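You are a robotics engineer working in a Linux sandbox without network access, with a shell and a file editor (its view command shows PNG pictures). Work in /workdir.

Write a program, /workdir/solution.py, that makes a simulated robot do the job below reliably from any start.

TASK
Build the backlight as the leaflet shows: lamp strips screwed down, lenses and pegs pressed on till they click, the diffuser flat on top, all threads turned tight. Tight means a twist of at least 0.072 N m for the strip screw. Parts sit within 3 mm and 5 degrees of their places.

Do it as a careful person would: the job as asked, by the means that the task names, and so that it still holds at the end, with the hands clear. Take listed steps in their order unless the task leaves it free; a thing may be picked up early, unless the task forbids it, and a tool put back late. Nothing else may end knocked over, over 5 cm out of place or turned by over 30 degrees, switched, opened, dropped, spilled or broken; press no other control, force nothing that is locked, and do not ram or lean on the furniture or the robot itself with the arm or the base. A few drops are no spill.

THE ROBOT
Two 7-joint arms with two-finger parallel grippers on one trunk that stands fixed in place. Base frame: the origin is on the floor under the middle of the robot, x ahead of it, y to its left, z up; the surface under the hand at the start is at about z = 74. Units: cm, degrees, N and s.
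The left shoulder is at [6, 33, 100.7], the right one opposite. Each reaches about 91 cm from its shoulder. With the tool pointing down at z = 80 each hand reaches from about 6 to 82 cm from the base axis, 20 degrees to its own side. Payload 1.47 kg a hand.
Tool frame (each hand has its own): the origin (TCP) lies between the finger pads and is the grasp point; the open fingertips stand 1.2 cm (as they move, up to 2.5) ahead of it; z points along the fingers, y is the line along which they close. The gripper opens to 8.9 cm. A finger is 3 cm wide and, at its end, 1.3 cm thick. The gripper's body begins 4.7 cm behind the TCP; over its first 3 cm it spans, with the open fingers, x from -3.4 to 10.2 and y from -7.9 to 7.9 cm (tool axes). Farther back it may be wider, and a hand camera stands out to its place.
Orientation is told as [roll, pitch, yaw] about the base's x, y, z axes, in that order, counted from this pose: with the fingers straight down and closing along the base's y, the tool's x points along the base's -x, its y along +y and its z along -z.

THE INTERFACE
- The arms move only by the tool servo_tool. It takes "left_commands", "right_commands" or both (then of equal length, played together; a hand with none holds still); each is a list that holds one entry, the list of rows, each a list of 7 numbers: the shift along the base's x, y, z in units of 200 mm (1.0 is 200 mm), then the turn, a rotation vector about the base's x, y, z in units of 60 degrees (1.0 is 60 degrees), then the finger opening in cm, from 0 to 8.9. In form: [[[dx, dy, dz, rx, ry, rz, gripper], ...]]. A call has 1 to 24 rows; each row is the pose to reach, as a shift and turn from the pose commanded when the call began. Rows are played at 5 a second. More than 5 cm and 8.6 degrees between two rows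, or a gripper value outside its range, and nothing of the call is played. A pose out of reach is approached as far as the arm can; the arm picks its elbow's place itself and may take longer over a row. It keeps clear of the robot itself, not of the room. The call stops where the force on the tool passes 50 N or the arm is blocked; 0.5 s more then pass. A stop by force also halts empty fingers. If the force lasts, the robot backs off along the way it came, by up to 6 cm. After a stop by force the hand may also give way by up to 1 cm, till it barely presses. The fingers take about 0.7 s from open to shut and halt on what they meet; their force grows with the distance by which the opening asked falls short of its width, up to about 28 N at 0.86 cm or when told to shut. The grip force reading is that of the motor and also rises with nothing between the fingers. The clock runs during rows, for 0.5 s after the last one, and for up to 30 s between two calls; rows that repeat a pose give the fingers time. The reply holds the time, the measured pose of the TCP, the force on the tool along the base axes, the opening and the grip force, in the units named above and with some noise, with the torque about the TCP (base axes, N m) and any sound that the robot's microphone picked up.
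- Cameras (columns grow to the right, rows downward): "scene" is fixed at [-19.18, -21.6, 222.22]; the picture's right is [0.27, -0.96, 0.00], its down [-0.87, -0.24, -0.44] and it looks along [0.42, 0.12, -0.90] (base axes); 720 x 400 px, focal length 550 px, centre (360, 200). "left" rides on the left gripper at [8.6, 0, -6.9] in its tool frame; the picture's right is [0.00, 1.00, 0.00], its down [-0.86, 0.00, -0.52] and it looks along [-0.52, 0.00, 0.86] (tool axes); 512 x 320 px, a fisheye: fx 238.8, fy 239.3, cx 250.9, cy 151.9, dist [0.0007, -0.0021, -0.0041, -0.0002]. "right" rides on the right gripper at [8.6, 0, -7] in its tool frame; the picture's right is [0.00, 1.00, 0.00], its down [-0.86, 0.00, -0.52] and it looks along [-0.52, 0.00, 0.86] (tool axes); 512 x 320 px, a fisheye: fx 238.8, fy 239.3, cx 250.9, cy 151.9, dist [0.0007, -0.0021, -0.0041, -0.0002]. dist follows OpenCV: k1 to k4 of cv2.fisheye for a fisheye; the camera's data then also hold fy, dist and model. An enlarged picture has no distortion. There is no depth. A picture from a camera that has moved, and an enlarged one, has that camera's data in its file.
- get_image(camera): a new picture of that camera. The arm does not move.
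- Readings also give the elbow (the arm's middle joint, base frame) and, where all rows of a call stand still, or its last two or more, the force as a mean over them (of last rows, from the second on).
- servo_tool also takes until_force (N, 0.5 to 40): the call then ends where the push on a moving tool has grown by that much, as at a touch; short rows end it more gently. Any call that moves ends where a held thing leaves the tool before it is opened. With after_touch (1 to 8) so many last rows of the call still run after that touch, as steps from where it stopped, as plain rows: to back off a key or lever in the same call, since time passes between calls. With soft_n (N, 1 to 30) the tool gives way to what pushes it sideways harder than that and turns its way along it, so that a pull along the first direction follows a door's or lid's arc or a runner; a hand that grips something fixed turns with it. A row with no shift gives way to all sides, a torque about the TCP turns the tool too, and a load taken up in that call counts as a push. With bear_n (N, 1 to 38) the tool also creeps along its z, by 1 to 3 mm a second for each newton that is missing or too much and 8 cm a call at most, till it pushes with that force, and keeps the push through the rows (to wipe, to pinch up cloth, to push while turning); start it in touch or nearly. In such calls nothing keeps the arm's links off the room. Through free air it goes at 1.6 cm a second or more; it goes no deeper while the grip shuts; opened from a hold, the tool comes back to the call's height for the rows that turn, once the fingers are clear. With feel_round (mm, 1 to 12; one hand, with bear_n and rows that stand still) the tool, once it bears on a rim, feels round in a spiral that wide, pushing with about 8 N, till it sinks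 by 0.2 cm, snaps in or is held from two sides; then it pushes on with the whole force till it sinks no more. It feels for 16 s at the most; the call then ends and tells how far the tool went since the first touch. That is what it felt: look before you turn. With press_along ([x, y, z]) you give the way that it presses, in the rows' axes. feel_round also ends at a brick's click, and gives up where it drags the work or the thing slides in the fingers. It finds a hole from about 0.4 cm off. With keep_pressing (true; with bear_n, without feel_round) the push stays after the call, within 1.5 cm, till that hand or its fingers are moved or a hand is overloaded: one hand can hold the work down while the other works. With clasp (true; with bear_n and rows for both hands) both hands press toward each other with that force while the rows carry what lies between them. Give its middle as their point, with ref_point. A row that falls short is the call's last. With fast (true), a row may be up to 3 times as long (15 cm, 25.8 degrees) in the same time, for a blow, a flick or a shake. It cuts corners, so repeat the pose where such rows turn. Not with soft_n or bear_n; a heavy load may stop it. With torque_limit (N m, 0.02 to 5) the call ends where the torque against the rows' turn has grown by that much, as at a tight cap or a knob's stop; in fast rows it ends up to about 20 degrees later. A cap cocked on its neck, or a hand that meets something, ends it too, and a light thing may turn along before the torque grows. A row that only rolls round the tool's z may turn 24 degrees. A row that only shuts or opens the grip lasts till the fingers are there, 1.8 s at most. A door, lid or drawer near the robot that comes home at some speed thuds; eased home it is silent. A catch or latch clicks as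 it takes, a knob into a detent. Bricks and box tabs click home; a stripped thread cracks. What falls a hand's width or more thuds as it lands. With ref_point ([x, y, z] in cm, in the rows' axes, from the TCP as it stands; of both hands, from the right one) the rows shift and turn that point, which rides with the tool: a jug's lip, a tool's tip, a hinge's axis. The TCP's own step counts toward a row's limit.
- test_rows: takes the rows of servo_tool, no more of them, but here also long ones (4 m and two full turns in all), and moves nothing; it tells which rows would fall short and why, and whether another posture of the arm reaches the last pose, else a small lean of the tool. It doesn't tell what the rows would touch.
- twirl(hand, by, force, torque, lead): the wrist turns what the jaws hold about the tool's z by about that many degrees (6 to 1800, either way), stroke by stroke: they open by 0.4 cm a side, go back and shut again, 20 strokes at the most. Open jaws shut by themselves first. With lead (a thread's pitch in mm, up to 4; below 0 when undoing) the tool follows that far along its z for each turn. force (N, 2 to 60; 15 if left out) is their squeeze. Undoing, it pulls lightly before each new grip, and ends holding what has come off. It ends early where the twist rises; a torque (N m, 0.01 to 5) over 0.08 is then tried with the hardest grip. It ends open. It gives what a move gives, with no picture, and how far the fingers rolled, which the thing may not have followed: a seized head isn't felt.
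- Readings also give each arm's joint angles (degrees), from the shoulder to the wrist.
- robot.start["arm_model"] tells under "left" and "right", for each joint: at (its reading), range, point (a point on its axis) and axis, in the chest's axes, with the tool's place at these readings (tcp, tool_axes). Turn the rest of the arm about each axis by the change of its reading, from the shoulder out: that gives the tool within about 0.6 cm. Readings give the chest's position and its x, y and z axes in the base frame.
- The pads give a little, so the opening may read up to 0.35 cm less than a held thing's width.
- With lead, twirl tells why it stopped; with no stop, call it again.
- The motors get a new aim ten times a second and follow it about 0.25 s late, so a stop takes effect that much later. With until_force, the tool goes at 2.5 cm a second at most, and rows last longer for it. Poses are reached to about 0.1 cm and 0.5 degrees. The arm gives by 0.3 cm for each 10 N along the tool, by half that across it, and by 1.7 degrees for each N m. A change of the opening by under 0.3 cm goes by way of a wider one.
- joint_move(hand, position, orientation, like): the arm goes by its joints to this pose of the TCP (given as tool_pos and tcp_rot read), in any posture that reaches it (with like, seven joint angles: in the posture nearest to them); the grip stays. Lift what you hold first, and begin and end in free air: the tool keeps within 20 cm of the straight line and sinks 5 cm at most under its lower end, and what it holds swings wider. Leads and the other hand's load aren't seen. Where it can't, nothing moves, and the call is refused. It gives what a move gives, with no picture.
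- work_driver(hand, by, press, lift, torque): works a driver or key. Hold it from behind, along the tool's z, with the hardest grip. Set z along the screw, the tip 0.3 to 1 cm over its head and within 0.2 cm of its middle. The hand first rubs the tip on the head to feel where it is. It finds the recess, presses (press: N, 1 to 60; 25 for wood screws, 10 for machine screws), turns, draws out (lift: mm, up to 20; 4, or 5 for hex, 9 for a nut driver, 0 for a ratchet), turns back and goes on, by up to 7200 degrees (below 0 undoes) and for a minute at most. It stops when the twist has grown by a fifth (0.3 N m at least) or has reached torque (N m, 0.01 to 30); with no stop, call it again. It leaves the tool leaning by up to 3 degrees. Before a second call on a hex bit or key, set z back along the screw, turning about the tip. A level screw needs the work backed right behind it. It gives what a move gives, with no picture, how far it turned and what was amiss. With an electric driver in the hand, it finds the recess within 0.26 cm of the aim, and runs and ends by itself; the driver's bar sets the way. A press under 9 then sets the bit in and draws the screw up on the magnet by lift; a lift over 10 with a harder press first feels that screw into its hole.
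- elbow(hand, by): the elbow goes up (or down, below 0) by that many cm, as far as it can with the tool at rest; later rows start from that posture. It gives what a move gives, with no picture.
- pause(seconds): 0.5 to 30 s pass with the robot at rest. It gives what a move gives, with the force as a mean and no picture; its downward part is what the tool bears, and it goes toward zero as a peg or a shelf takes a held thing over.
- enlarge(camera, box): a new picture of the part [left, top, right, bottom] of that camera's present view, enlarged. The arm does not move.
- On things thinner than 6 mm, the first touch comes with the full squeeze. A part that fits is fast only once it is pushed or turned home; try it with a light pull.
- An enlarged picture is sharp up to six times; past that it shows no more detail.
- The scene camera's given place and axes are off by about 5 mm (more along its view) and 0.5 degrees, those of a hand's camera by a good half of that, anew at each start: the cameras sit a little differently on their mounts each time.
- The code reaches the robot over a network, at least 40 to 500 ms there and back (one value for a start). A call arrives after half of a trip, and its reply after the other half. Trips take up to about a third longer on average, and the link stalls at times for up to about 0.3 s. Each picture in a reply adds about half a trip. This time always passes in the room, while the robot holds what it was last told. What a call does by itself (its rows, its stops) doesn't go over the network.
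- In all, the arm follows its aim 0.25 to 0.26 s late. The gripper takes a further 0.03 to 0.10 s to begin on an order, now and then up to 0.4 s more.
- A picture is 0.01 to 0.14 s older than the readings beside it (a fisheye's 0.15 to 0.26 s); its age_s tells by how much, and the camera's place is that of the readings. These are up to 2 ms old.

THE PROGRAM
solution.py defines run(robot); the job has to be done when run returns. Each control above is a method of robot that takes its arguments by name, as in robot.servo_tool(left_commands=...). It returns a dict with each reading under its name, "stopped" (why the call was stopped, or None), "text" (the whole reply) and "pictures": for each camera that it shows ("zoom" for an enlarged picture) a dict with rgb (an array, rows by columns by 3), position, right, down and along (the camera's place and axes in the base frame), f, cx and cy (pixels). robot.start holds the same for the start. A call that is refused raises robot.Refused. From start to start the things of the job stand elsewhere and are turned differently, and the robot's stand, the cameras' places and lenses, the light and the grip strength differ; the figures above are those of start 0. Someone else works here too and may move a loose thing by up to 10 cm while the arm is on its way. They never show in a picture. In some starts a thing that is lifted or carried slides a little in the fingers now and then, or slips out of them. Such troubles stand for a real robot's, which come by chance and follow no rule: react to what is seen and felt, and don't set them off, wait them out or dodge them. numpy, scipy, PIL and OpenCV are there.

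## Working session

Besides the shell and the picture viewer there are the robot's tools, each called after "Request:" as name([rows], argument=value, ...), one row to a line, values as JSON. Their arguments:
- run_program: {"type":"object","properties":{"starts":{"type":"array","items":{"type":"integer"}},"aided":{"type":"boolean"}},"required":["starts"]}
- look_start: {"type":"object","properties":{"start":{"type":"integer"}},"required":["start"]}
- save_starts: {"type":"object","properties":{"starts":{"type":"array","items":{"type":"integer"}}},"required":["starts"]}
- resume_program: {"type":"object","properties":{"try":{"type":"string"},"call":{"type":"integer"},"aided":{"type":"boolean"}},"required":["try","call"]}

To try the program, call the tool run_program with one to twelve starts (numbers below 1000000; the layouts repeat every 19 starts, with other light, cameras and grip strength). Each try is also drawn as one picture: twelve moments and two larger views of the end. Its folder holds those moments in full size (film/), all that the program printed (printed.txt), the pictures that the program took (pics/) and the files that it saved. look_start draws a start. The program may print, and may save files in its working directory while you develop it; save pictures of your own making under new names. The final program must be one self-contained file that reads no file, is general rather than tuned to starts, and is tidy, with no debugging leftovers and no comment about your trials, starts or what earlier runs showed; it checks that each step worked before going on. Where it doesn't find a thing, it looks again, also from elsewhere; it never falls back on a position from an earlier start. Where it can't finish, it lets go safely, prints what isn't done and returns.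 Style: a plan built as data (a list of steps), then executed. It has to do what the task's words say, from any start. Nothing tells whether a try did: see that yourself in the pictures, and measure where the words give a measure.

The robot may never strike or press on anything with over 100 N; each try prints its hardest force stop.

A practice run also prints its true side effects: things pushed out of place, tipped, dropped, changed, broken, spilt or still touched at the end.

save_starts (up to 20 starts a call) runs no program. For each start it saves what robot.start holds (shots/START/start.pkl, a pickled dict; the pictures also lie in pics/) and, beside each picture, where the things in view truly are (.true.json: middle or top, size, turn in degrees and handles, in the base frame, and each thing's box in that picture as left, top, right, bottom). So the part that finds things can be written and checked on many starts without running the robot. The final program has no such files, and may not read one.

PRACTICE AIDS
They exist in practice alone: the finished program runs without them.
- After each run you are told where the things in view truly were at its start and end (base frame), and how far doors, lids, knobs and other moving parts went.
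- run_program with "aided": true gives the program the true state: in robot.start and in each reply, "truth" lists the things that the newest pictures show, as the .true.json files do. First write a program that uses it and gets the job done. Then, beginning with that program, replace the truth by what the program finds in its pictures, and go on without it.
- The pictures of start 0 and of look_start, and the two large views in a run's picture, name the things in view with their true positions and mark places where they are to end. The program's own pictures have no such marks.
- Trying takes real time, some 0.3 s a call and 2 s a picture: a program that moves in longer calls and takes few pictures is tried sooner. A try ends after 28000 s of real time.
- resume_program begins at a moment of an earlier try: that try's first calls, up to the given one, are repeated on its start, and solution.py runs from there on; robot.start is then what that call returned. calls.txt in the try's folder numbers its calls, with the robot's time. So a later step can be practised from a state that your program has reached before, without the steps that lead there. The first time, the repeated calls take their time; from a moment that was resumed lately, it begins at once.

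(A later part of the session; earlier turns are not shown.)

```bash
cd /workdir; cat src/final/d_job.py src/final/g_run.py
```

```text
# ---------------------------------------------------------------- the workplace

SURE = 0.68  # a likeness above this is seldom a mistake


@dataclass
class Sighting:
    shape: object
    frame: Frame
    likeness: float
    blocked: list = field(default_factory=list)  # where the fingertips were kept from going
    refused: set = field(default_factory=set)  # the postures in which an arm does not reach it


def sight(view, shape, frame, size, least, postures=UPRIGHT):
    """The shape's frame in the square round where it is expected, or None."""
    grain = 1.6 / view.scale(frame.at)
    found = search(view, shape, [axes @ frame.axes for axes in postures], frame.at, size, grain, 0.2)
    fits = [refine([view], shape, guess, turns=[Z] * (len(postures) > 1), blurs=(2.0, 1.2))
            for _, guess in found[:3]]
    best = max(fits, key=lambda fit: view.match(shape, fit), default=None)
    note("sight", [view], shape, best, frame) if size != 2.4 and shape not in BITS else None  #D
    return best if best and view.match(shape, best) > least else None


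def with_slope(views, shape, frame):
    """The frame of a long thing, with its height and slope refined if that fits clearly better."""
    fits = [frame] + [refine(views, shape, frame, (X, Y, Z), [frame.axes[:, 1], Z], blurs)
                      for blurs in ((2.0, 1.2), (4.0, 2.0, 1.2))]
    return max(fits, key=lambda fit: views[-1].match(shape, fit) + 0.05 * (fit is frame))


def fit_part(views, part, frame):
    """Refines a part's frame, either way round; leaning or upside down only if that fits better."""
    first, last = (unit(view.camera.at - frame.at) for view in (views[0], views[-1]))
    shifts = (X, Y, Z) if first @ last < 0.92 else (X, Y)
    fits = []
    for guess in frame, frame @ OVER:
        if is_standing(guess):
            plumb = Frame(guess.at, (UPRIGHT if is_upright(guess) else INVERTED)[0])
            fits.append(refine(views, part, plumb, shifts))
        if is_upright(guess):
            fits.append(refine(views, part, guess, shifts, (X, Y), (6.0, 3.0, 1.5)))
        if not is_standing(guess):
            turns = [Z, unit(np.cross(Z, guess.axes[:, 2]))]
            fits += [refine(views, part, guess, shifts, turns[:n + 1]) for n in range(len(views))]
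    log("      fits", [(round(fit.tilt), round(np.mean([view.match(part, fit) for view in views]), 2).item()) for fit in fits]) if len(views) > 1 else None  #D

    def merit(fit):
        plain = len(views) > 1 and fit.tilt > 170 and part is not PEG  # this shows from the side
        return np.mean([view.match(part, fit) for view in views]) - doubt(fit) * (not plain)

    return max(fits, key=merit)


def doubt(frame):
    """By how much a part must fit better in this posture than upright."""
    return np.interp(frame.tilt, [0, 1, 7, 40, 140, 180], [0, 1, 0.08, 0.05, 0.05, 0.11])


def identify(view, part, ground):
    """The frame of such a part near this point of the ground, however it lies, or None."""
    fits = []
    for postures in UPRIGHT, LEANING, part.lying:
        middle = ground + Z * part.depth(Frame(axes=postures[0]))
        fits += [fit_part([view], part, guess)
                 for _, guess in search(view, part, postures, middle, 3, 0.035, 0.3)[:1]]
    best = max(fits, key=lambda fit: part.likeness(view, fit) - doubt(fit), default=None)
    note("identify", [view], part, best)  #D
    return best if best and part.likeness(view, best) > 0.55 else None


def crossing(views, points):
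    """Where the lines of sight through these points meet; if nearly parallel, at the first point."""
    across = [np.eye(3) - np.outer(ray, ray)
              for ray in (unit(point - view.camera.at) for view, point in zip(views, points))]
    across[0] += 0.015 * np.eye(3)
    return np.linalg.solve(sum(across), sum(a @ point for a, point in zip(across, points)))


class Bench:
    """Knows where things are, and finds them."""

    def __init__(self, robot):
        self.robot = robot
        self.left, self.right = self.arms = Arm(robot, "left"), Arm(robot, "right")
        self.active = None
        self.table = 74.0
        self.pan = self.mat = self.cradle = None
        self.fumbles = []  # where the fingers failed to grip a long thing
        self.trouble = None  # where the last mishap happened
        self.wanted = {STRIP: len(LANES), SCREW: len(LANES), LENS: len(LANES) * len(LEDS),
                       PEG: len(PEG_HOLES)}
        self.fitted = []  # shapes, with their places in the pan
        self.sightings, self.mistaken, self.surveys = [], [], 0

    @property
    def clear_height(self):
        """The height of the TCP at which the fingers and their load pass over everything."""
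        return self.table + 8.0

    def use(self, arm):
        """Sends the other arm aside, if that one was at work; with a load it stays over the table."""
        other = self.other(arm)
        if self.active is not arm and other.load:
            aside = np.r_[self.pan(X * -31 * other.sign)[:2], self.clear_height + other.overhang]
            other.travel(Frame(aside, other.tool.axes), self.clear_height)
        elif self.active is not arm:
            other.park()
        self.active = arm
        return arm

    def arm_for(self, *points):
        """The arm that reaches these points best; the one at work, if it does so easily."""
        return max(self.arms, key=lambda arm: min(arm.margin(*points), 5) + (arm is self.active))

    def look_down(self, point, distance):
        """Brings the camera of an empty hand straight over the point; gives that arm."""
        arm = self.arm_for(point)
        arm = self.use(self.other(arm) if arm.load else arm)
        arm.peer(point, distance)
        return arm

    def other(self, arm):
        return self.left if arm is self.right else self.right

    def find_large(self, view, shape, postures, middle):
        """The best fit of a large thing within 15 cm of `middle`, but for the fitted strips."""
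        def loose(frames):
            return [frame for frame in frames if not (shape is STRIP and self.is_laid(frame))]

        hits = loose(frame for _, frame in search(view, shape, postures, middle, 30, 0.2, 0.25))
        hits = [hit @ face for hit in hits[:120] for face in shape.faces]
        hits = sorted(hits, key=lambda hit: -shape.likeness(view, hit))[:6]
        fits = [refine([view], shape, hit, turns=[Z], blurs=(2.0, 1.2)) for hit in hits]
        fits = sorted(fits, key=lambda fit: -shape.likeness(view, fit))[:1]
        return loose(fit if shape in (PAN, MAT) else with_slope([view], shape, fit) for fit in fits)

    def locate(self, shape, postures, first, height):
        """The frame of a large thing that lies at about this height over the table.

        After a mishap it is looked for in the pan and where that was; then from over `first`, and
        then all over the table.
        """
        lookouts = sorted(([x, y] for x in (36, 52) for y in range(-60, 61, 20)),
                          key=lambda spot: apart(spot, first))
        loose = shape not in (PAN, MAT)
        dropped = loose and self.trouble is not None
        for spot in ([self.pan.at, self.trouble] if dropped else []) + [first, *lookouts]:
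            spot = np.r_[spot[:2], self.table]
            view = self.look_down(spot, 37).zoom(spot, 48)
            best, merit = None, 0.52
            for level in (height, height + 1.3, height - 1.3)[:3 if loose else 1]:
                for fit in self.find_large(view, shape, postures, spot + Z * level):
                    if shape.likeness(view, fit) > merit:
                        best, merit = fit, shape.likeness(view, fit)
                if merit > SURE:
                    break
            note("locate", [view], shape, best)  #D
            if best:
                return best
        raise Mishap("it was not found")

    def marks(self):
        """The round things that show in the pan: fitted parts, and the holes that are still open."""
        parts = [(*(place + Z * shape.half_body), shape.radius)
                 for shape, place in self.fitted if shape is not STRIP]
        holes = [(*hole, 0.25) for hole in PAN_HOLES if all(apart(hole, part) > 1 for part in parts)]
        marks = Drawing(circles=parts + holes)
        marks.name = "PAN_MARKS"  #D
        return marks

    def find_pan(self):
        """Finds the pan's rim in a wide view, then the marks on its floor in a close one."""
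        pan = self.locate(PAN, spun(-135, -44, 2), self.pan.at if self.pan else (42, -14), PAN_FLOOR)
        view = self.active.zoom(pan.at, 28)
        self.pan = sight(view, self.marks(), pan, 4, 0.4, spun(-1, 1.1, 0.5)) or pan
        return view

    def find_mat(self):
        """Without it, what is in the fingers' way there has to be found by touch."""
        with suppress(Mishap):
            self.mat = self.locate(MAT, spun(-20, 21, 2), self.pan([-32, 2, 0]), 0)

    def feel_floor(self):
        """Takes the heights from a touch on the pan's floor."""
        arm = self.use(self.arm_for(self.pan.at))
        arm.travel(downward(self.pan.at + Z * 4.5, arm.outward(self.pan.at)), self.clear_height, 0)
        check(arm.shift(Z * -4, step=0.2, until_force=3), "the pan's floor was not felt")
        floor = arm.tool.at[2] - tip_length(arm.opening)
        log("floor", floor)  #D
        arm.shift(Z * 5)
        self.table, self.pan.at[2] = floor - PAN_FLOOR, floor

    def calibrate(self, arm):
        """Corrects the mounting of the arm's camera by the pan's holes, seen from several sides."""
        self.use(arm)
        seen = []
        for along, height, side in (-4, 18, 0), (-1, 9, 0), (-6, 9, 100), (-11, 9, 0), (-6, 9, -100):
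            middle = self.pan([along, 0, 0])
            arm.travel(downward(middle + Z * height, arm.outward(middle) + side), 0, OPEN)
            view = arm.zoom(middle, 17)
            for hole in PAN_HOLES:
                if view.shows(self.pan(hole), margin=30):
                    found = sight(view, HOLE, Frame(self.pan(hole)), 2.4, 0.6)
                    seen += [(view, hole, view.project(found.at))] if found else []
        check(len(seen) >= 12, f"the {arm.side} camera saw too few of the pan's holes")

        def pan_of(x):
            return self.pan.moved([x[6], x[7], 0], Z * x[8])

        def misfits(x):
            errors = [(View(view.picture, x[:6]).project(pan_of(x)(hole)) - pixel)
                      / view.scale(self.pan(hole)) / 0.02 for view, hole, pixel in seen]
            return np.r_[np.ravel(errors), x[:6] / 0.4]

        fit = least_squares(misfits, least_squares(misfits, np.zeros(9)).x, loss="cauchy")
        log("calibrated", arm.side, len(seen), fit.x, np.sort(abs(fit.fun))[[len(fit.fun) // 2, -5, -1]] * 0.02)  #D
        check(np.median(abs(fit.fun)) < 2, f"the {arm.side} camera's pictures disagree")
        arm.fix, self.pan = fit.x[:6], pan_of(fit.x)

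    def surfaces(self):
        spans = [span(half) for half in PAN_HALF]
        pan = [Block(self.pan, *spans, 0), *walls(self.pan, *spans, PAN_WALL, PAN_RIM)]
        return pan + (mat_surfaces(self.mat) if self.mat else [])

    def ground(self, point):
        """How high a thing stands there."""
        tops = [block.top.at[2] for block in self.surfaces() if block.is_under(point)]
        return max(tops, default=self.table)

    def obstacles(self, point, foot):
        """What stands round the thing at this point and rises above its foot."""
        blocks = self.surfaces() + walls(self.pan, *map(span, PAN_HALF), 0.5, PAN_GUIDES)
        blocks += [Block(self.pan @ Frame([x, y, 0]), span(0.2), span(0.2), PIN_TOP)
                   for x in PINS for y in LANES]
        blocks += [s.shape.block(s.frame) for s in self.sightings
                   if s.likeness > SURE and apart(s.frame.at, point) > 0.8]
        for shape, place in self.fitted:
            frame = self.pan @ Frame(place)
            blocks.append(Block(frame, *STRIP_SPANS, 0) if shape is STRIP else shape.block(frame))
        blocks += mat_clutter(self.mat, point) if self.mat else []
        return [block for block in blocks if block.top.at[2] > foot + 0.15
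                and block.gap(point) < 4 + 6 * (block.top.at[2] - foot)]

    def is_laid(self, strip):
        """Whether it runs along a strip that is fitted."""
        across = self.pan.local(strip([X * 5, X * -5]))[:, 1]
        return self.in_pan(strip.at) and any(
            shape is STRIP and abs(across - place[1]).max() < 1.2 for shape, place in self.fitted)

    def is_fitted(self, part, point):
        return any(shape is part and apart(point, self.pan(place)) < 0.8
                   for shape, place in self.fitted)

    def is_known(self, shape, point):
        return self.is_fitted(shape, point) or any(
            s.shape is shape and apart(s.frame.at, point) < 1.3 for s in self.sightings + self.mistaken)

    def distrust(self, point):
        """Bolts beside the table and the holder's holes look like screws."""
        if not self.mat:
            return 0
        on_table = Block(self.mat, *TABLE_SPANS, 0).is_under(point)
        return 0.2 * (apart(self.mat(HOLDER_HOLES), point).min() < 0.6) if on_table else 1

    def scan(self, spot, any_posture=True):
        """Looks for loose parts round a spot of the table, in four enlarged pictures."""
        spot = np.r_[spot[:2], self.table]
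        arm = self.look_down(spot, 32)
        for tile in [spot + [x, y, 0] for x in (-6.7, 6.7) for y in (-6.7, 6.7)]:
            view = arm.zoom(tile, 18)
            for part in filter(self.wanted.get, (SCREW, LENS, PEG)):
                middle = tile + Z * (0.3 + part.foot)
                postures = UPRIGHT + (INVERTED + part.lying) * any_posture
                hits = search(view, part, postures, middle, 15, part.radius / 11, 0.45)
                for _, frame in sorted(hits, key=lambda hit: -part.likeness(view, hit[1]))[:8]:
                    if not self.is_known(part, frame.at) and part.likeness(view, frame) > 0.3:
                        self.note_sighting(view, part, frame)

    def note_sighting(self, view, part, frame):
        middle = view.cast(view.project(frame.at), self.ground(frame.at) + part.depth(frame))
        turns = [] if is_standing(frame) else [Z]
        frame = refine([view], part, Frame(middle, frame.axes), turns=turns, blurs=[1.5])
        likeness = part.likeness(view, frame) - doubt(frame) - self.distrust(frame.at)
        note("scan", [view], part, frame) if likeness > 0.5 else None  #D
        if likeness > 0.5:
            self.sightings.append(Sighting(part, frame, likeness))

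    def survey(self):
        """Scans the table till all parts are seen; the next time from other places, and harder."""
        shift = [(0, 0), (-4, 8), (3, -8)][self.surveys % 3]
        self.surveys += 1
        self.sightings, self.mistaken = [], []
        for x, beside in (33, 16), (33, 40), (59, 40), (59, 16), (59, -8), (33, -8), (33, -32), (59, -32):
            self.scan(np.add([x, self.pan.at[1] + beside], shift), self.surveys > 1)
            sure = [s.shape for s in self.sightings if s.likeness > SURE]
            if all(sure.count(part) >= self.wanted[part] for part in (SCREW, LENS, PEG)):
                break
        report(self)  #D

    def next_sighting(self, shape):
        """Of the likeliest sightings: one in the pan, where it is in the way, or the leftmost."""
        def likeliest():
            ranked = sorted((s for s in self.sightings if s.shape is shape), key=lambda s: -s.likeness)
            return [s for s in ranked[:self.wanted[shape]] if s.likeness > ranked[0].likeness - 0.3]

        if not likeliest():
            self.survey()
        check(likeliest(), "no loose one was found")
        return max(likeliest(), key=lambda s: (self.in_pan(s.frame.at), s.frame.at[1]))

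    def in_pan(self, point):
        return bool((abs(self.pan.local(point)[:2]) < PAN_HALF).all())

    def forget(self, sighting):
        self.sightings = [s for s in self.sightings if s.shape is not sighting.shape
                          or apart(s.frame.at, sighting.frame.at) > 1.3]

    def give_up(self, sighting):
        """It is not looked for there again, till the next survey."""
        self.forget(sighting)
        self.mistaken.append(sighting)

# ---------------------------------------------------------------- the plan

ATTEMPTS = 10
TROUBLES = Mishap, ValueError, IndexError, cv2.error  # a misleading picture can upset a fit


def make_plan():
    """The leaflet's steps in their order: what is to be done, the step, and its arguments."""
    return [
        ("find the pan and set the cameras right", Job.get_ready, ()),
        *[("lay a lamp strip on its pins", Job.lay_strip, (lane,)) for lane in LANES],
        *[("start a screw by hand", Job.start_screw, (lane,)) for lane in LANES],
        *[("spin a screw down", Job.spin_down, (lane,)) for lane in LANES],
        *[("turn a screw tight", Job.tighten, (lane,)) for lane in LANES],
        ("put the screwdriver back", Job.put_driver_back, ()),
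        *[("press a lens on", Job.press_on, (LENS, (x, lane))) for x in LEDS for lane in LANES],
        *[("press a peg in", Job.press_on, (PEG, (x, 0))) for x in PEG_HOLES],
        ("lay the diffuser on top", Job.lay_diffuser, ()),
        ("seat the diffuser between the guides", Job.seat_diffuser, ()),
    ]


def carry_out(job, task, step, arguments):
    for _ in range(ATTEMPTS):
        try:
            log("==", task, arguments[-1:])  #D
            step(job, *arguments)
            return True
        except TROUBLES as mishap:
            print(f"{task}: {mishap}")
            log("!! MISHAP", task, mishap, "" if isinstance(mishap, Mishap) else traceback.format_exc())  #D
        try:
            job.recover()
        except TROUBLES as mishap:
            print(f"while recovering: {mishap}")
            log("!! RECOVER", mishap, "" if isinstance(mishap, Mishap) else traceback.format_exc())  #D
    return False


def run(robot):
    robot = Recorder(robot)  #D
    job, plan = Job(robot), make_plan()
    plan = dev_plan(job, plan)  #D
    while plan and carry_out(job, *plan[0]):
        plan.pop(0)
        job.trouble = None
        checkpoint(job, plan)  #D
    job.withdraw()
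    for task, _, _ in plan:
        print("Not done:", task)
```

```bash
cd /workdir; cat src/final/e_take.py
```

```text
# ---------------------------------------------------------------- taking a small part

HOVER = 3.5  # how far the hand stands back to look at what it will take or where that goes
PLAY = 0.8  # by how much the fingers open wider than the thing between them
BAYS = [(x, 0, 0) for x in (-8.5, 0, 8.5)]  # pieces of the pan's floor that stay free
OVERLAP = 0.27  # how much a hand takes of a lens on its rim, to leave the rest for the other hand
STEM_GAP = 0.53  # fingers come down round a stem this far from the body, then slide up to it


@dataclass
class Grasp:
    purpose: str  # "fit", "move" or "hand over"
    tool: Frame
    width: float
    play: float
    lean: float
    cost: float

    def resemblance(self, blocked):
        """Grows with how near the fingertips come to where they were blocked."""
        tips = fingertips(self.tool, self.width)[:, None]
        misses = np.array([apart(tips, other).min(axis=1).mean() for other in blocked])
        return np.sum(0.5 * (self.lean == 0) + 3 * np.exp(-3 * misses))


def leaning(yaw, lean):
    """The axes of a tool whose back leans toward its camera, which is on the side toward `yaw`."""
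    return turn(Z * yaw) @ turn(Y * lean) @ FLIP


def pinching(frame, yaw, lean, offset, bite):
    """The tool with the frame's origin `offset` from the pads' middle and `bite` behind their ends."""
    up = frame.axes[:, 2]
    side = unit(np.cross(up, heading(yaw)))
    axes = np.c_[np.cross(side, up), side, up] @ leaning(0, lean)
    return Frame(frame.at, axes) @ Frame([-offset, 0, bite - tip_length(2)])


def back(tool, distance):
    return tool @ Frame(Z * -distance)


def fingertips(tool, width):
    """The four corners of the pads' ends, round a thing of this width."""
    return tool([[x, y, tip_length(2)] for x in span(FINGER_HALF_WIDTH) for y in span(width / 2)])


def crowding(tool, width, play, obstacles):
    """Grows as the hand comes near the obstacles, or into them."""
    points = tool(hand_points(width, play))
    gap = min((block.gap(points).min() for block in obstacles), default=1)
    return np.interp(gap, [-3, -0.3, 0, 0.1, 0.25, 0.6], [30, 10, 3.5, 1.4, 0.3, 0])


def grasps_of(part, frame):
    """The ways to take the part as it lies.

    Upright, it can be fitted at once unless the hand has to lean to get at it. Otherwise it is
    taken by its foot and handed over. Any part may also just be moved to a bay.
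    """
    top, level, width = bearing(frame.axes[:, 2]), Frame(frame.at), 2 * part.radius
    floor, grasps = frame.at[2] - part.depth(frame), []

    def add(purpose, cost, frame, yaws, holds, width, room=0):
        for yaw, (lean, offset, bite, drawback) in product(yaws, holds):
            tool = pinching(frame, yaw, lean, offset, bite)
            scrape = max(0, floor + 0.05 - fingertips(tool, width)[:, 2].min())
            tool = tool.moved(Z * scrape)
            total = cost + drawback + 0.3 * abs(offset) - lean / 100 + 3 * scrape
            grasps.extend(Grasp(purpose, tool, width, room + play, lean, total + narrow)
                          for play, narrow in ((PLAY, 0), (PLAY / 2, 0.4)))

    bite = part.bite if is_standing(frame) else 0.32
    straight = [(0, offset, bite, 0) for offset in np.linspace(-1.2, 1.2, 9)]
    by_corner = [(lean, bite + inset - FINGER_HALF_WIDTH, bite + deeper, 0.6 - 3 * min(inset, deeper))
                 for lean in (-30, -38, -46) for inset, deeper in product((0, 0.1, 0.2), repeat=2)]
    yaws = range(0, 360, 10)
    if is_upright(frame):
        add("fit", 0, frame, yaws, straight, width)
        add("move", 0.4, frame, yaws, by_corner, width)
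        return grasps
    if is_standing(frame):  # the pads' corners hold it, and leave room for the other hand's pads
        inset = 0.27 if part is LENS else -0.18
        by_foot = [(-45, inset - FINGER_HALF_WIDTH, inset, 0)]
        add("hand over", -1.0, level, yaws, by_foot, part.foot_width)
        add("move", 1.5, level, yaws, straight + by_corner, width)
        return grasps
    for side, skew in product((0, 90, 180, 270), range(-45, 46, 15)):  # it turns square to the pads
        yaw, lengthwise = top + side + skew, side % 180 > 0
        along = heading(yaw + 90) @ frame.axes[:, 2]
        ends = along * part.h + np.outer([-1, 1], part.r) * np.sqrt(abs(1 - along ** 2))
        middle = level.moved(heading(yaw + 90) * (ends.min() + ends.max()) / 2)
        squared = np.ptp(part.h) if lengthwise else width
        add("move", 1.5 + lengthwise + abs(skew) / 30, middle, [yaw], straight + by_corner,
            squared, room=max(0, round(np.ptp(ends) - squared, 1)))
    body = part.half_body + 0.7 * part.radius * abs(frame.axes[2, 2])
    offset = -FINGER_HALF_WIDTH - body + (OVERLAP if part is LENS else 0.08 - STEM_GAP)
    add("hand over", -0.8, level, [top + 180], [(0, offset, 0.42, 0)], part.foot_width)
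    return grasps


class Picker(Bench):
    """Gets small parts into a hand, upright, wherever and however they lie."""

    def examine(self, arm, sighting):
        """Looks at the part from straight above and notes how it lies; no view if it is gone."""
        part, at = sighting.shape, sighting.frame.at
        self.use(arm).peer(at, 24)
        view = arm.zoom(at, 9)
        found = identify(view, part, np.r_[at[:2], self.ground(at)])
        if found and not self.is_fitted(part, found.at):
            sighting.frame = found
            return view
        self.give_up(sighting)
        if sighting.likeness > SURE:
            self.scan(at)
        return None

    def on_ground(self, view, part, frame):
        """A part that seems to rest on a known surface is as high as that says."""
        height = self.ground(frame.at) + part.depth(frame)
        if abs(height - frame.at[2]) > 0.3:
            return frame
        return Frame(view.cast(view.project(frame.at), height), frame.axes)

    def effort(self, arm, grasp, goal):
        """What speaks against this arm for the grasp."""
        stretch = max(0, -arm.margin(back(grasp.tool, 20).at)) / 2
        swing = abs(wrap(grasp.tool.yaw, arm.outward(grasp.tool.at)) - arm.pose[5]) / 900
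        fitter = self.other(arm) if grasp.purpose == "hand over" else arm
        detour = grasp.purpose != "move" and not self.serves(fitter, goal)
        return stretch + swing + 0.9 * detour + 0.5 * (arm is not self.active)

    def serves(self, arm, goal):
        return arm.margin(goal) > 0 or arm.margin(goal) > self.other(arm).margin(goal)

    def choose_grasp(self, sighting, goal):
        """The cheapest arm and grasp within reach; crowding is reckoned only as far as needed."""
        part, frame = sighting.shape, sighting.frame
        obstacles = self.obstacles(frame.at, frame.at[2] - part.depth(frame))
        ways = [(arm, grasp) for arm, grasp in product(self.arms, grasps_of(part, frame))
                if arm.can_face(grasp.tool) and arm.margin(frame.at) > -12]
        queue = [(way[1].cost + self.effort(*way, goal), False, i) for i, way in enumerate(ways)]
        heapify(queue)
        while queue:
            cost, complete, i = heappop(queue)
            arm, grasp = ways[i]
            posture = arm, grasp.lean, round(grasp.tool.yaw / 10)
            if not complete:
                cost += crowding(grasp.tool, grasp.width, grasp.play, obstacles)
                heappush(queue, (cost + grasp.resemblance(sighting.blocked), True, i))
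            elif posture not in sighting.refused:
                if arm is not self.active or arm.reaches(back(grasp.tool, HOVER), grasp.tool):
                    grasp.crowd = crowding(grasp.tool, grasp.width, grasp.play, obstacles)  #D
                    log("   grasp", arm.side, grasp.purpose, "yaw", grasp.tool.yaw, "lean", grasp.lean, "at", grasp.tool.local(frame.at), "play", grasp.play, "cost", cost, "crowd", grasp.crowd, "refused", len(sighting.refused))  #D
                    return arm, grasp
                sighting.refused.add(posture)
        self.give_up(sighting)
        raise Mishap("the hand cannot get at it")

    def reach_in(self, arm, tool, relief=0.08):
        """From hovering to the grasp; tells by how much something kept the fingers from it.

        After a touch they draw back by `relief`, so that they do not jam as they shut.
        """
        for stop, step, force in (back(tool, 1.5), 1.0, 4), (tool, 0.3, 3):
            if arm.move(stop, step=step, until_force=force):
                short = arm.tool.local(tool.at)[2]
                arm.move(back(arm.tool, relief))
                return short
            arm.settle(stop, within=0.07)
        return 0.0

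    def pick(self, sighting, goal):
        """Takes the part up, by another grasp if the fingers meet something; gives that grasp."""
        part, at = sighting.shape, sighting.frame.at
        arm, view = self.arm_for(at, goal), None
        arm = arm if arm.margin(at) > 0 else self.arm_for(at)
        for _ in range(8):
            if view is None or arm is not self.active:
                view = self.examine(arm, sighting)
            if view is None:
                return None
            seen, (arm, grasp) = sighting.frame, self.choose_grasp(sighting, goal)
            if arm is not self.active:
                continue
            arm.travel(back(grasp.tool, HOVER), self.clear_height, grasp.width + grasp.play)
            views = [view, arm.zoom(seen.at, 6.5)]
            near = sight(views[1], part, seen, 3, 0.25)
            middle = crossing(views, [seen.at, near.at]) if near else None
            if near is None or apart(middle, seen.at) > 0.35:
                view = None
                continue
            frame = fit_part(views, part, Frame(middle, seen.axes))
            frame = sighting.frame = self.on_ground(views[1], part, frame)
            note("hover", views, part, frame, seen)  #D
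            if frame.axes[:, 2] @ seen.axes[:, 2] < np.cos(np.radians(7)):
                continue
            tool = grasp.tool.moved(frame.at - seen.at)
            if self.reach_in(arm, tool) < 0.13:
                self.forget(sighting)
                if grasp.purpose == "hand over" and part is not LENS and not is_standing(frame):
                    arm.set_grip(grasp.width + 0.4)
                    arm.settle(tool @ Frame(X * -STEM_GAP))
                askew = grasp.purpose == "move" and not is_standing(frame)
                others = (2 * part.radius, grasp.width + grasp.play - PLAY / 2) if askew else ()
                arm.grasp(part, frame, grasp.width, *others)
                arm.lean = grasp.lean
                arm.lift()
                return grasp
            log("   blocked", arm.tool.local(tool.at), fingertips(arm.tool, grasp.width)[:, 2].min())  #D
            sighting.blocked.append(fingertips(tool, grasp.width))
            arm.move(back(tool, HOVER), step=1.5)
        self.give_up(sighting)
        raise Mishap("the fingers could not get round it")

    def set_down(self, arm, taken_at=(0, 0)):
        """Puts the held part down in a free bay; a lying one so that either hand can take its foot."""
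        part = arm.load

        def drawback(bay):
            others = sum(apart(s.frame.at, bay) < 3.5 for s in self.sightings if s.likeness > SURE)
            stretch = max(0, -min(either.margin(bay) for either in self.arms))
            return 10 * others + stretch + 2 * (apart(taken_at, bay) < 3.5)

        def pointing(yaw):
            """Level and of length 1 toward the top of a lying part; zero for a standing one."""
            top = leaning(yaw, arm.lean) @ arm.held.axes[:, 2]
            return heading(bearing(top)) * (abs(top[2]) < 0.7)

        bay = min(self.pan(BAYS), key=drawback)
        yaw = min(arm.outward(bay) + np.arange(-145, 146, 5),
                  key=lambda yaw: abs(yaw - arm.outward(bay)) / 1e4 - pointing(yaw) @ Y)
        axes, spot = leaning(yaw, arm.lean), bay + 1.2 * pointing(yaw)
        arm.travel(Frame(spot + Z * 3.5 - axes @ arm.held.at, axes), self.clear_height)
        arm.shift(Z * -1.8, step=1.0, until_force=3) or arm.shift(Z * -2, step=0.12, until_force=2)
        self.sightings.append(Sighting(part, arm.tool @ arm.held, 1.0))
        arm.release(arm.opening + PLAY)
        arm.move(back(arm.tool, 4), step=1.5)

    def take_over(self, taker, tool, frame, width):
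        """The taker, which hovers at `tool`, grips what the other hand holds; that one lets go."""
        giver = self.other(taker)
        check(self.reach_in(taker, tool, relief=0.04) < 0.25, "the hands met")
        taker.grasp(giver.load, frame, width)
        taker.lean = 0
        giver.release(giver.opening + 1.5)
        giver.move(back(giver.tool, 8), step=2)
        self.use(taker)

    def hand_over(self, giver):
        """The giver holds a part by its foot; the other hand takes it by its body, from its top."""
        taker, part, sign = self.other(giver), giver.load, giver.sign
        inverted = giver.held.tilt < 70
        meeting = Frame(self.pan([-9, 0, 17]), leaning(90 * sign, 62 if inverted else 45))
        giver.travel(meeting @ Frame(-giver.held.at), self.clear_height)
        frame = giver.tool @ giver.held
        askew = part is SCREW and not inverted  # the fingers may meet, and must not pass each other
        tool = pinching(frame, 0 if inverted else -90 * sign, 0, -1.2 * askew, part.bite)
        self.active = None
        taker.travel(back(tool, 9), 0, 2 * part.radius + (PLAY / 2 if askew else PLAY))
        taker.move(back(tool, HOVER), step=2)
        view = taker.zoom(frame.at, 6)
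        view.camera = frame.inverse() @ view.camera
        near = sight(view, part, Frame(), 1.6, 0.25)
        check(near, "it has slid in the fingers")
        log("   meeting", tool.local(frame(near.at)) - tool.local(frame.at))  #D
        shift = tool.axes[:, 1] * (frame.axes @ near.at @ tool.axes[:, 1])
        self.take_over(taker, tool.moved(shift), frame.moved(shift), 2 * part.radius)

    def fetch(self, part, goal):
        """Gets one such part, upright, into a hand that reaches the goal; gives that arm.

        Gives None if a part is found to sit fast at the goal already.
        """
        for _ in range(12):
            sighting = self.next_sighting(part)
            try:
                grasp = self.pick(sighting, goal)
            except Stuck:
                check(apart(sighting.frame.at, goal) < 0.4, "it does not come loose")
                self.active.shift(Z * 4)
                return None
            if grasp and grasp.purpose == "hand over":
                self.hand_over(self.active)
            if grasp and grasp.purpose != "move" and self.serves(self.active, goal):
                return self.active
            if grasp:
                self.set_down(self.active, sighting.frame.at)
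        raise Mishap("none could be taken upright")
```

```bash
cd /workdir; sed -n 1,330p src/final/f_steps.py
```

```text
# ---------------------------------------------------------------- the steps

TIGHT = 0.14  # N m, with a wide margin
STROKE = 290  # of the wrist as the fingers turn a screw
EDGE = Frame([-DIFFUSER_HALF[0], -5.5, -DIFFUSER_THICKNESS])  # where the diffuser is held
HOOK_SLOPE, SLIDE_SLOPE = 31, 50  # of the finger as it goes under the plate, and as it slips out
GRIP_SLOPE = 13  # of the plate as the hand shuts; on a steeper one it would creep off the pad
CLASP_OPENING = 2.0  # of the hands as they take the plate between them
SET_SLOPE = 22  # of the plate as it is set down; this keeps the wrist high over the table


def from_above(spots):
    """The tools, either way round, whose fingertips are at these frames."""
    return [spot @ Frame(Z * tip_length(2), turn(Z * side) @ FLIP)
            for spot in spots for side in (0, 180)]


FINGERS = [2 * Y, -2 * Y]  # about where they are in the tool's frame
STRIP_HOLDS = from_above([Frame([along, 0, -0.35]) for along in np.arange(-6, 4.6, 1.5)])
CONNECTOR_HOLDS = from_above([CONNECTOR @ Frame(axes=axes) @ Frame(X * offset)
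                              for axes in spun(0, 180, 90) for offset in (0, -1, 1)])
# Where the screwdriver can be held; the first hold faces its tip.
SIDE_HOLDS = from_above([Frame([along, 0, -0.7]) for along in (0, -2.5, -5, 2)])
END_HOLD = Frame(X * (-3.2 - tip_length(2)), np.c_[-Y, -Z, X])


def under(plate, slope, opening, depth=2.5):
    """The tool whose lower pad is under the plate's near edge, dipping by `slope` against it."""
    pad = plate @ EDGE @ Frame(axes=turn(Y * slope) @ turn(Z * 35) @ np.c_[Y, Z, X])
    return pad @ Frame([0, opening / 2, depth - tip_length(opening)])


PINCHED = under(Frame(), 0, DIFFUSER_THICKNESS).inverse()  # the plate in the shut hand


def raised(plate, angle, pivot):
    """The plate with its near edge raised, turned about a line `pivot` beyond its middle."""
    return plate @ Frame(X * pivot, turn(Y * angle)) @ Frame(X * -pivot)


class Job(Picker):
    """The steps of the job. Each raises Mishap unless it has worked."""

    def get_ready(self):
        self.find_pan()
        self.feel_floor()
        for arm in self.active, self.other(self.active):
            self.calibrate(arm)
        self.find_mat()

    def line_up(self, arm, hover, mark, place, size):
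        """Hovers over the pan and corrects the pan's place by a mark; finds it anew if it is gone."""
        for _ in range(3):
            self.use(arm).travel(hover(), self.clear_height)
            expected = self.pan @ Frame(place())
            found = sight(arm.zoom(expected.at, size), mark, expected, 1.6, 0.45)
            if found and apart(found.at, expected.at) < 0.7:
                self.pan = self.pan.moved(found.at - expected.at)
                return
            self.find_pan()
        raise Mishap("its place in the pan was not seen")

    # Long things: the strips and the screwdriver

    def see_long(self, shape, first, goal):
        """Finds it, and tells from a closer look which end is which."""
        frame = self.locate(shape, spun(0, 360, 2), first, 2.0)
        arm = self.use(self.arm_for(frame.at, goal))
        arm.peer(frame.at, 34)
        view = arm.zoom(frame.at, 31)
        fits = [sight(view, shape, frame @ Frame(axes=end), 3, 0.4, spun(-2, 2.1, 0.5))
                for end in spun(0, 360, 180)]
        fits = [with_slope([view], shape, fit) for fit in fits if fit]
        frame = max(fits, key=lambda fit: shape.likeness(view, fit), default=None)
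        note("ends", [view], shape, frame)  #D
        check(frame and view.match(shape, frame) > 0.55, "it is not where it was seen")
        return view, frame

    def hover_at(self, view, shape, frame, ways, width):
        """Hovers at the best of the ways (arm, hold, goal) and looks again; gives frame and hold."""
        ways = [(arm, hold, goal) for arm, hold, goal in ways
                if arm.can_face(frame @ hold) and arm.can_face(goal @ hold)]
        check(ways, "the hand cannot turn it far enough")
        spot = frame(X * np.mean([hold.at[0] for _, hold, _ in ways]))
        pegs = search(view, PEG, UPRIGHT, spot - Z * 0.5, 14, 0.06, 0.45)
        obstacles = self.obstacles(spot, spot[2] - STRIP_TOP)
        obstacles += [PEG.block(peg) for _, peg in pegs
                      if PEG.likeness(view, peg) > 0.45 and apart(peg.at, spot) > 1]

        def risk(way):
            arm, hold, goal = way
            tight = crowding(frame @ hold, width, PLAY, obstacles)
            fingers = (frame @ hold)(FINGERS)[:, None]
            tried = sum(max(0, 4 - apart(fingers, other).min(axis=1).mean()) for other in self.fumbles)
            stretch = max(0, 3 - arm.margin(frame(hold.at), goal(hold.at)))
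            swing = abs(arm.pose_of(goal @ hold)[5] - arm.pose_of(frame @ hold)[5]) / 50
            lopsided = 0.02 * abs(hold.at[0]) + 0.3 * abs(hold.at[1]) + 0.3 * abs(hold.axes[0, 1])
            return tight + tried + stretch + swing + lopsided + 0.3 * (arm is not self.active)

        arm, hold, _ = min(ways, key=risk)
        log("   hold", arm.side, hold.at, hold.yaw, risk((arm, hold, _)))  #D
        self.use(arm).travel(back(frame @ hold, HOVER), self.clear_height, width + 1.0)
        views = [view, arm.zoom(frame(0.7 * hold.at * X), 14)]
        near = sight(views[1], shape, frame, 2, 0.45)
        check(near, "it was moved while the hand came")
        frame = Frame(crossing(views, [frame.at, near.at]), frame.axes)
        frame = refine(views, shape, frame, (X, Y, Z), [frame.axes[:, 1], Z], (3.0, 1.2))
        note("long", views, shape, frame)  #D
        return frame, hold

    def grip_long(self, shape, frame, hold, width, allowance):
        """Tells whether the fingers got within `allowance` of the hold; if so, lifts the thing."""
        arm = self.active
        self.fumbles.append((frame @ hold)(FINGERS))
        if self.reach_in(arm, frame @ hold) > allowance:
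            arm.move(back(arm.tool, 3))
            return False
        arm.grasp(shape, frame, width)
        arm.lift()
        self.fumbles = []
        return True

    def hover_at_strip(self, view, strip, holds, goals):
        face = Frame() if is_upright(strip) else OVER
        ways = [(arm, face @ hold, goal @ face) for arm, hold, goal in product(self.arms, holds, goals)]
        return self.hover_at(view, STRIP, strip, ways, STRIP_WIDTH)

    def bridges(self):
        """Where a strip can wait, across the pan's walls."""
        return [self.pan @ Frame([-8, 0, PAN_RIM + STRIP_TOP], axes) for axes in spun(-90, 91, 180)]

    def bridge_strip(self, arm):
        face = OVER if arm.held.tilt < 90 else Frame()
        tool = min((bridge @ face @ arm.held.inverse() for bridge in self.bridges()),
                   key=lambda tool: abs(arm.pose_of(tool)[5] - arm.pose[5]))
        arm.travel(tool.moved(Z * 2), self.clear_height + 1 + (180 - tool.tilt) / 4)
        arm.shift(Z * -2, step=0.3, until_force=3)
        arm.release(STRIP_WIDTH + PLAY)
        arm.move(back(arm.tool, 4))
        self.trouble = self.pan.at

    def turn_strip_over(self, giver):
        """The hands meet nearly level, and the other one takes the strip from its other face."""
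        taker = self.other(giver)
        meeting = np.array([self.pan.at[0], 0, self.table + 26])
        giver.travel(Frame(meeting, leaning(90 * giver.sign, 65)), self.clear_height)
        strip = giver.tool @ giver.held
        spot = strip(strip.local(giver.tool(X * -5.5)) * X)
        tool = Frame(spot, leaning(90 * taker.sign, 65)) @ Frame(Z * (0.8 - tip_length(2)))
        self.active = None
        taker.travel(back(tool, 10), 0, STRIP_WIDTH + 2.5)
        taker.move(back(tool, HOVER), step=2)
        self.take_over(taker, tool, strip, STRIP_WIDTH)
        self.bridge_strip(taker)

    def pick_strip(self, goal):
        """A strip that lies flat is too thin to grip; it is first propped up by its connector."""
        for _ in range(3):
            view, strip = self.see_long(STRIP, self.pan([-40, 3, 0]), goal.at)
            strip, hold = self.hover_at_strip(view, strip, STRIP_HOLDS, [goal])
            if not is_upright(strip):
                check(self.grip_long(STRIP, strip, hold, STRIP_WIDTH, 0.1), "it cannot be gripped")
                self.turn_strip_over(self.active)
                continue
            ground = max(map(self.ground, (strip @ hold)(FINGERS)))
            propped = strip(hold.at * X)[2] > ground + 0.5
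            worth_trying = (propped, False, True)[len(self.fumbles) % 3]
            if worth_trying and self.grip_long(STRIP, strip, hold, STRIP_WIDTH, 0.1):
                return self.active
            strip, hold = self.hover_at_strip(view, strip, CONNECTOR_HOLDS, self.bridges())
            check(self.grip_long(STRIP, strip, hold, CONNECTOR_WIDTH, 0.3), "it cannot be gripped")
            self.bridge_strip(self.active)
        raise Mishap("it cannot be gripped")

    def lower_strip(self, arm, tool):
        """Down onto the pins; if it lands on top of them, it is rubbed round till it sinks."""
        arm.move(tool.moved(Z * 1.1), step=1.5)
        arm.settle(tool.moved(Z * 1.1))
        arm.shift(Z * -1.3, step=0.2, until_force=3)
        for radius in 0.12, 0.22:
            height = arm.tool.at[2] - tool.at[2]
            log("   strip height", arm.tool.at - tool.at)  #D
            if height > 0.22:
                rub = [tool.moved(radius * heading(50 * k) + Z * height, Z * 4 * radius * np.sin(1.3 * k))
                       for k in range(20)]
                arm.move(*rub, tool.moved(Z * height), bear_n=2)
        log("   strip height", arm.tool.at - tool.at)  #D

    def lay_strip(self, lane):
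        place = Frame([0, lane, STRIP_TOP])
        arm = self.pick_strip(self.pan @ place)
        self.line_up(arm, lambda: (self.pan @ place @ arm.held.inverse()).moved(Z * (HOVER + 1)),
                     HOLE, lambda: [4.5 * np.sign(arm.held.axes[0, 0]), 0, 0], 16)
        expected = arm.tool @ arm.held
        view = arm.zoom(arm.tool([5, 0, arm.held.at[2]]), 12)
        held = sight(view, STRIP, expected, 5, 0.2)
        held = held and with_slope([view], STRIP, held)
        note("held strip", [view], STRIP, held, expected)  #D
        check(held and view.match(STRIP, held) > 0.45, "the strip has slid in the fingers")
        arm.held = arm.tool.inverse() @ held
        self.lower_strip(arm, self.pan @ place @ arm.held.inverse())
        arm.release(STRIP_WIDTH + PLAY)
        arm.shift(Z * 4)
        view = self.find_pan()
        strip = sight(view, STRIP, self.pan @ place, 1.5, 0.5, spun(-1.5, 1.6, 0.5))
        check(strip, "the strip is not in its place")
        check(STRIP.likeness(view, strip) > STRIP.likeness(view, strip @ OVER), "it lies face down")
        ends = [[x, 0, 0] for x in PINS]
        log("   strip ends", apart(strip(ends), (self.pan @ place)(ends)))  #D
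        check(apart(strip(ends), (self.pan @ place)(ends)).max() < 0.17, "the strip is off its pins")
        self.book(STRIP, place.at)

    # Lenses, pegs and screws

    def bring_over(self, arm, place, yaw, aside=(0, 0, 0)):
        """Lowers the held part onto its place till it touches; gives the tool with the part home."""
        part = arm.load

        def home():
            tool = downward(self.pan([*place, part.seat_z]), yaw)
            return tool.moved(-tool.axes @ arm.held.at)

        self.line_up(arm, lambda: home().moved(Z * (HOVER + 0.3)), part.mark,
                     lambda: [*place, part.mark_z], 5)
        expected = arm.tool @ arm.held
        view = arm.zoom(expected.at, 4.5)
        held = sight(view, part, expected, 1.6, 0.2)
        check(held, "it has slid in the fingers")
        note("held", [view], part, held, expected)  #D
        arm.held = arm.tool.inverse() @ held
        start = home().moved(Z * (part.mark_z - part.seat_z + part.foot + 0.3) + aside)
        arm.move(start, step=1.5, until_force=3)
        arm.settle(start, within=0.04)
        arm.clicked = False
        arm.shift(Z * (home().at[2] - start.at[2] - 0.3), step=0.15, until_force=3)
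        log("   touch", arm.tool.at - home().at)  #D
        return home()

    def press_on(self, part, place):
        goal = self.pan([*place, 0])
        arm = self.fetch(part, goal)
        if arm is None:
            return self.book(part, [*place, part.seat_z])
        yaw = min(self.pan.yaw + np.array([0, 180]), key=lambda yaw: abs(wrap(yaw - arm.outward(goal))))
        home = self.bring_over(arm, place, yaw)
        for options in dict(bear_n=8), dict(bear_n=13), dict(bear_n=14, feel_round=3):
            if not arm.clicked:
                arm.servo([arm.pose] * 6, **options)
                log("   pressed", arm.tool.at - home.at)  #D
        check(arm.clicked, "it did not click")
        self.book(part, [*place, part.seat_z])
        arm.release(2 * part.radius + PLAY)
        arm.shift(Z * 4)

    def start_screw(self, lane):
        """Turns the screw into its hole till a light pull shows that the thread has caught."""
        goal = self.pan([0, lane, 0])
        arm = self.fetch(SCREW, goal)
        if arm is None:
            return self.book(SCREW, [0, lane, SCREW.seat_z])
        for aside in 0 * X, 0 * X, *0.09 * heading(np.array([0, 120, 240])):
            self.bring_over(arm, (0, lane), arm.outward(goal) + 135, aside)
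            arm.revolve(arm.tool(arm.held.at), -280, 20, bear_n=4)
            for _ in range(7):
                arm.shift(Z * 0.3, step=0.15, rest=3)
                log("   pull", arm.force[2], arm.tool.at)  #D
                if arm.force[2] < -2:
                    self.book(SCREW, [0, lane, SCREW.seat_z])
                    arm.shift(Z * -0.15)
                    arm.release(2 * SCREW.radius + PLAY)
                    return arm.shift(Z * 4)
        raise Mishap("its thread does not catch")

    def spin_down(self, lane):
        """Turns the screw down by its head, stroke by stroke, with the fingertips on the strip."""
        self.find_pan()
        hole, opening = self.pan([0, lane, STRIP_TOP]), 2 * SCREW.radius + PLAY
        arm = self.use(self.arm_for(hole))
        start = downward(hole + Z * (tip_length(2) + 0.25), arm.outward(hole) + STROKE / 2)
        arm.travel(back(start, HOVER), 0, opening)
        check(self.reach_in(arm, start) < 0.15, "the fingers met the screw's head")
        for _ in range(7):
            arm.follow([np.r_[arm.pose[:5], arm.pose_of(start)[5]]], swing=20)
            arm.settle(start)
            arm.shift(Z * -0.5, step=0.1, until_force=1.5)
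            arm.set_grip(0)
            log("   spin", arm.tool.at - hole, "w", arm.opening, np.array(arm.force))  #D
            if abs(arm.opening - 2 * SCREW.radius) < 0.15:
                end = np.r_[hole[:2], arm.pose[2:5], arm.pose[5] - STROKE]
                arm.follow([end], swing=20, rest=0, bear_n=2)
            arm.set_grip(opening)
            arm.shift(Z * 0.25)
        arm.shift(Z * 4)
        dev_tight(self, arm, hole)  #D

    # The screwdriver

    def see_driver(self):
        first = self.cradle or (self.mat @ CRADLE if self.mat else self.pan @ Frame(X * -24))
        view, driver = self.see_long(DRIVER, first.at, first.at)
        self.cradle = self.cradle or driver
        at_home = apart(driver.at, self.cradle.at) < 2.5
        return view, driver, at_home and abs(wrap(driver.yaw - self.cradle.yaw)) < 15

    def pick_driver(self, view, driver, arms, holds):
        ways = product(arms, holds, [self.cradle])
        driver, hold = self.hover_at(view, DRIVER, driver, ways, DRIVER_WIDTH)
        check(self.grip_long(DRIVER, driver, hold, DRIVER_WIDTH, 0.4), "the fingers met something")

    def pass_driver(self, taker, hold):
        """The hands close across each other, so that their pads set the handle straight."""
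        giver = self.use(self.other(taker))
        meeting = Frame([40, 0, self.table + 18], leaning(90, 65) @ FLIP)
        giver.travel(meeting @ giver.held.inverse(), self.clear_height)
        driver = giver.tool @ giver.held
        self.active = None
        taker.travel(back(driver @ hold, 12), 0, DRIVER_WIDTH + 2.5)
        taker.move(back(driver @ hold, HOVER), step=2)
        self.take_over(taker, driver @ hold, driver, DRIVER_WIDTH)

    def lay_driver(self):
        if self.right.load is DRIVER and self.right.held.axes[2, 0] > 0.7:
            self.pass_driver(self.left, SIDE_HOLDS[0])
        arm = self.use(self.left if self.left.load is DRIVER else self.right)
        arm.travel(self.cradle.moved(Z * 2.5) @ arm.held.inverse(), self.clear_height)
        arm.shift(Z * -3, step=0.25, until_force=2.5)
        arm.release(DRIVER_WIDTH + 1.0)
        arm.shift(Z * 5)
```

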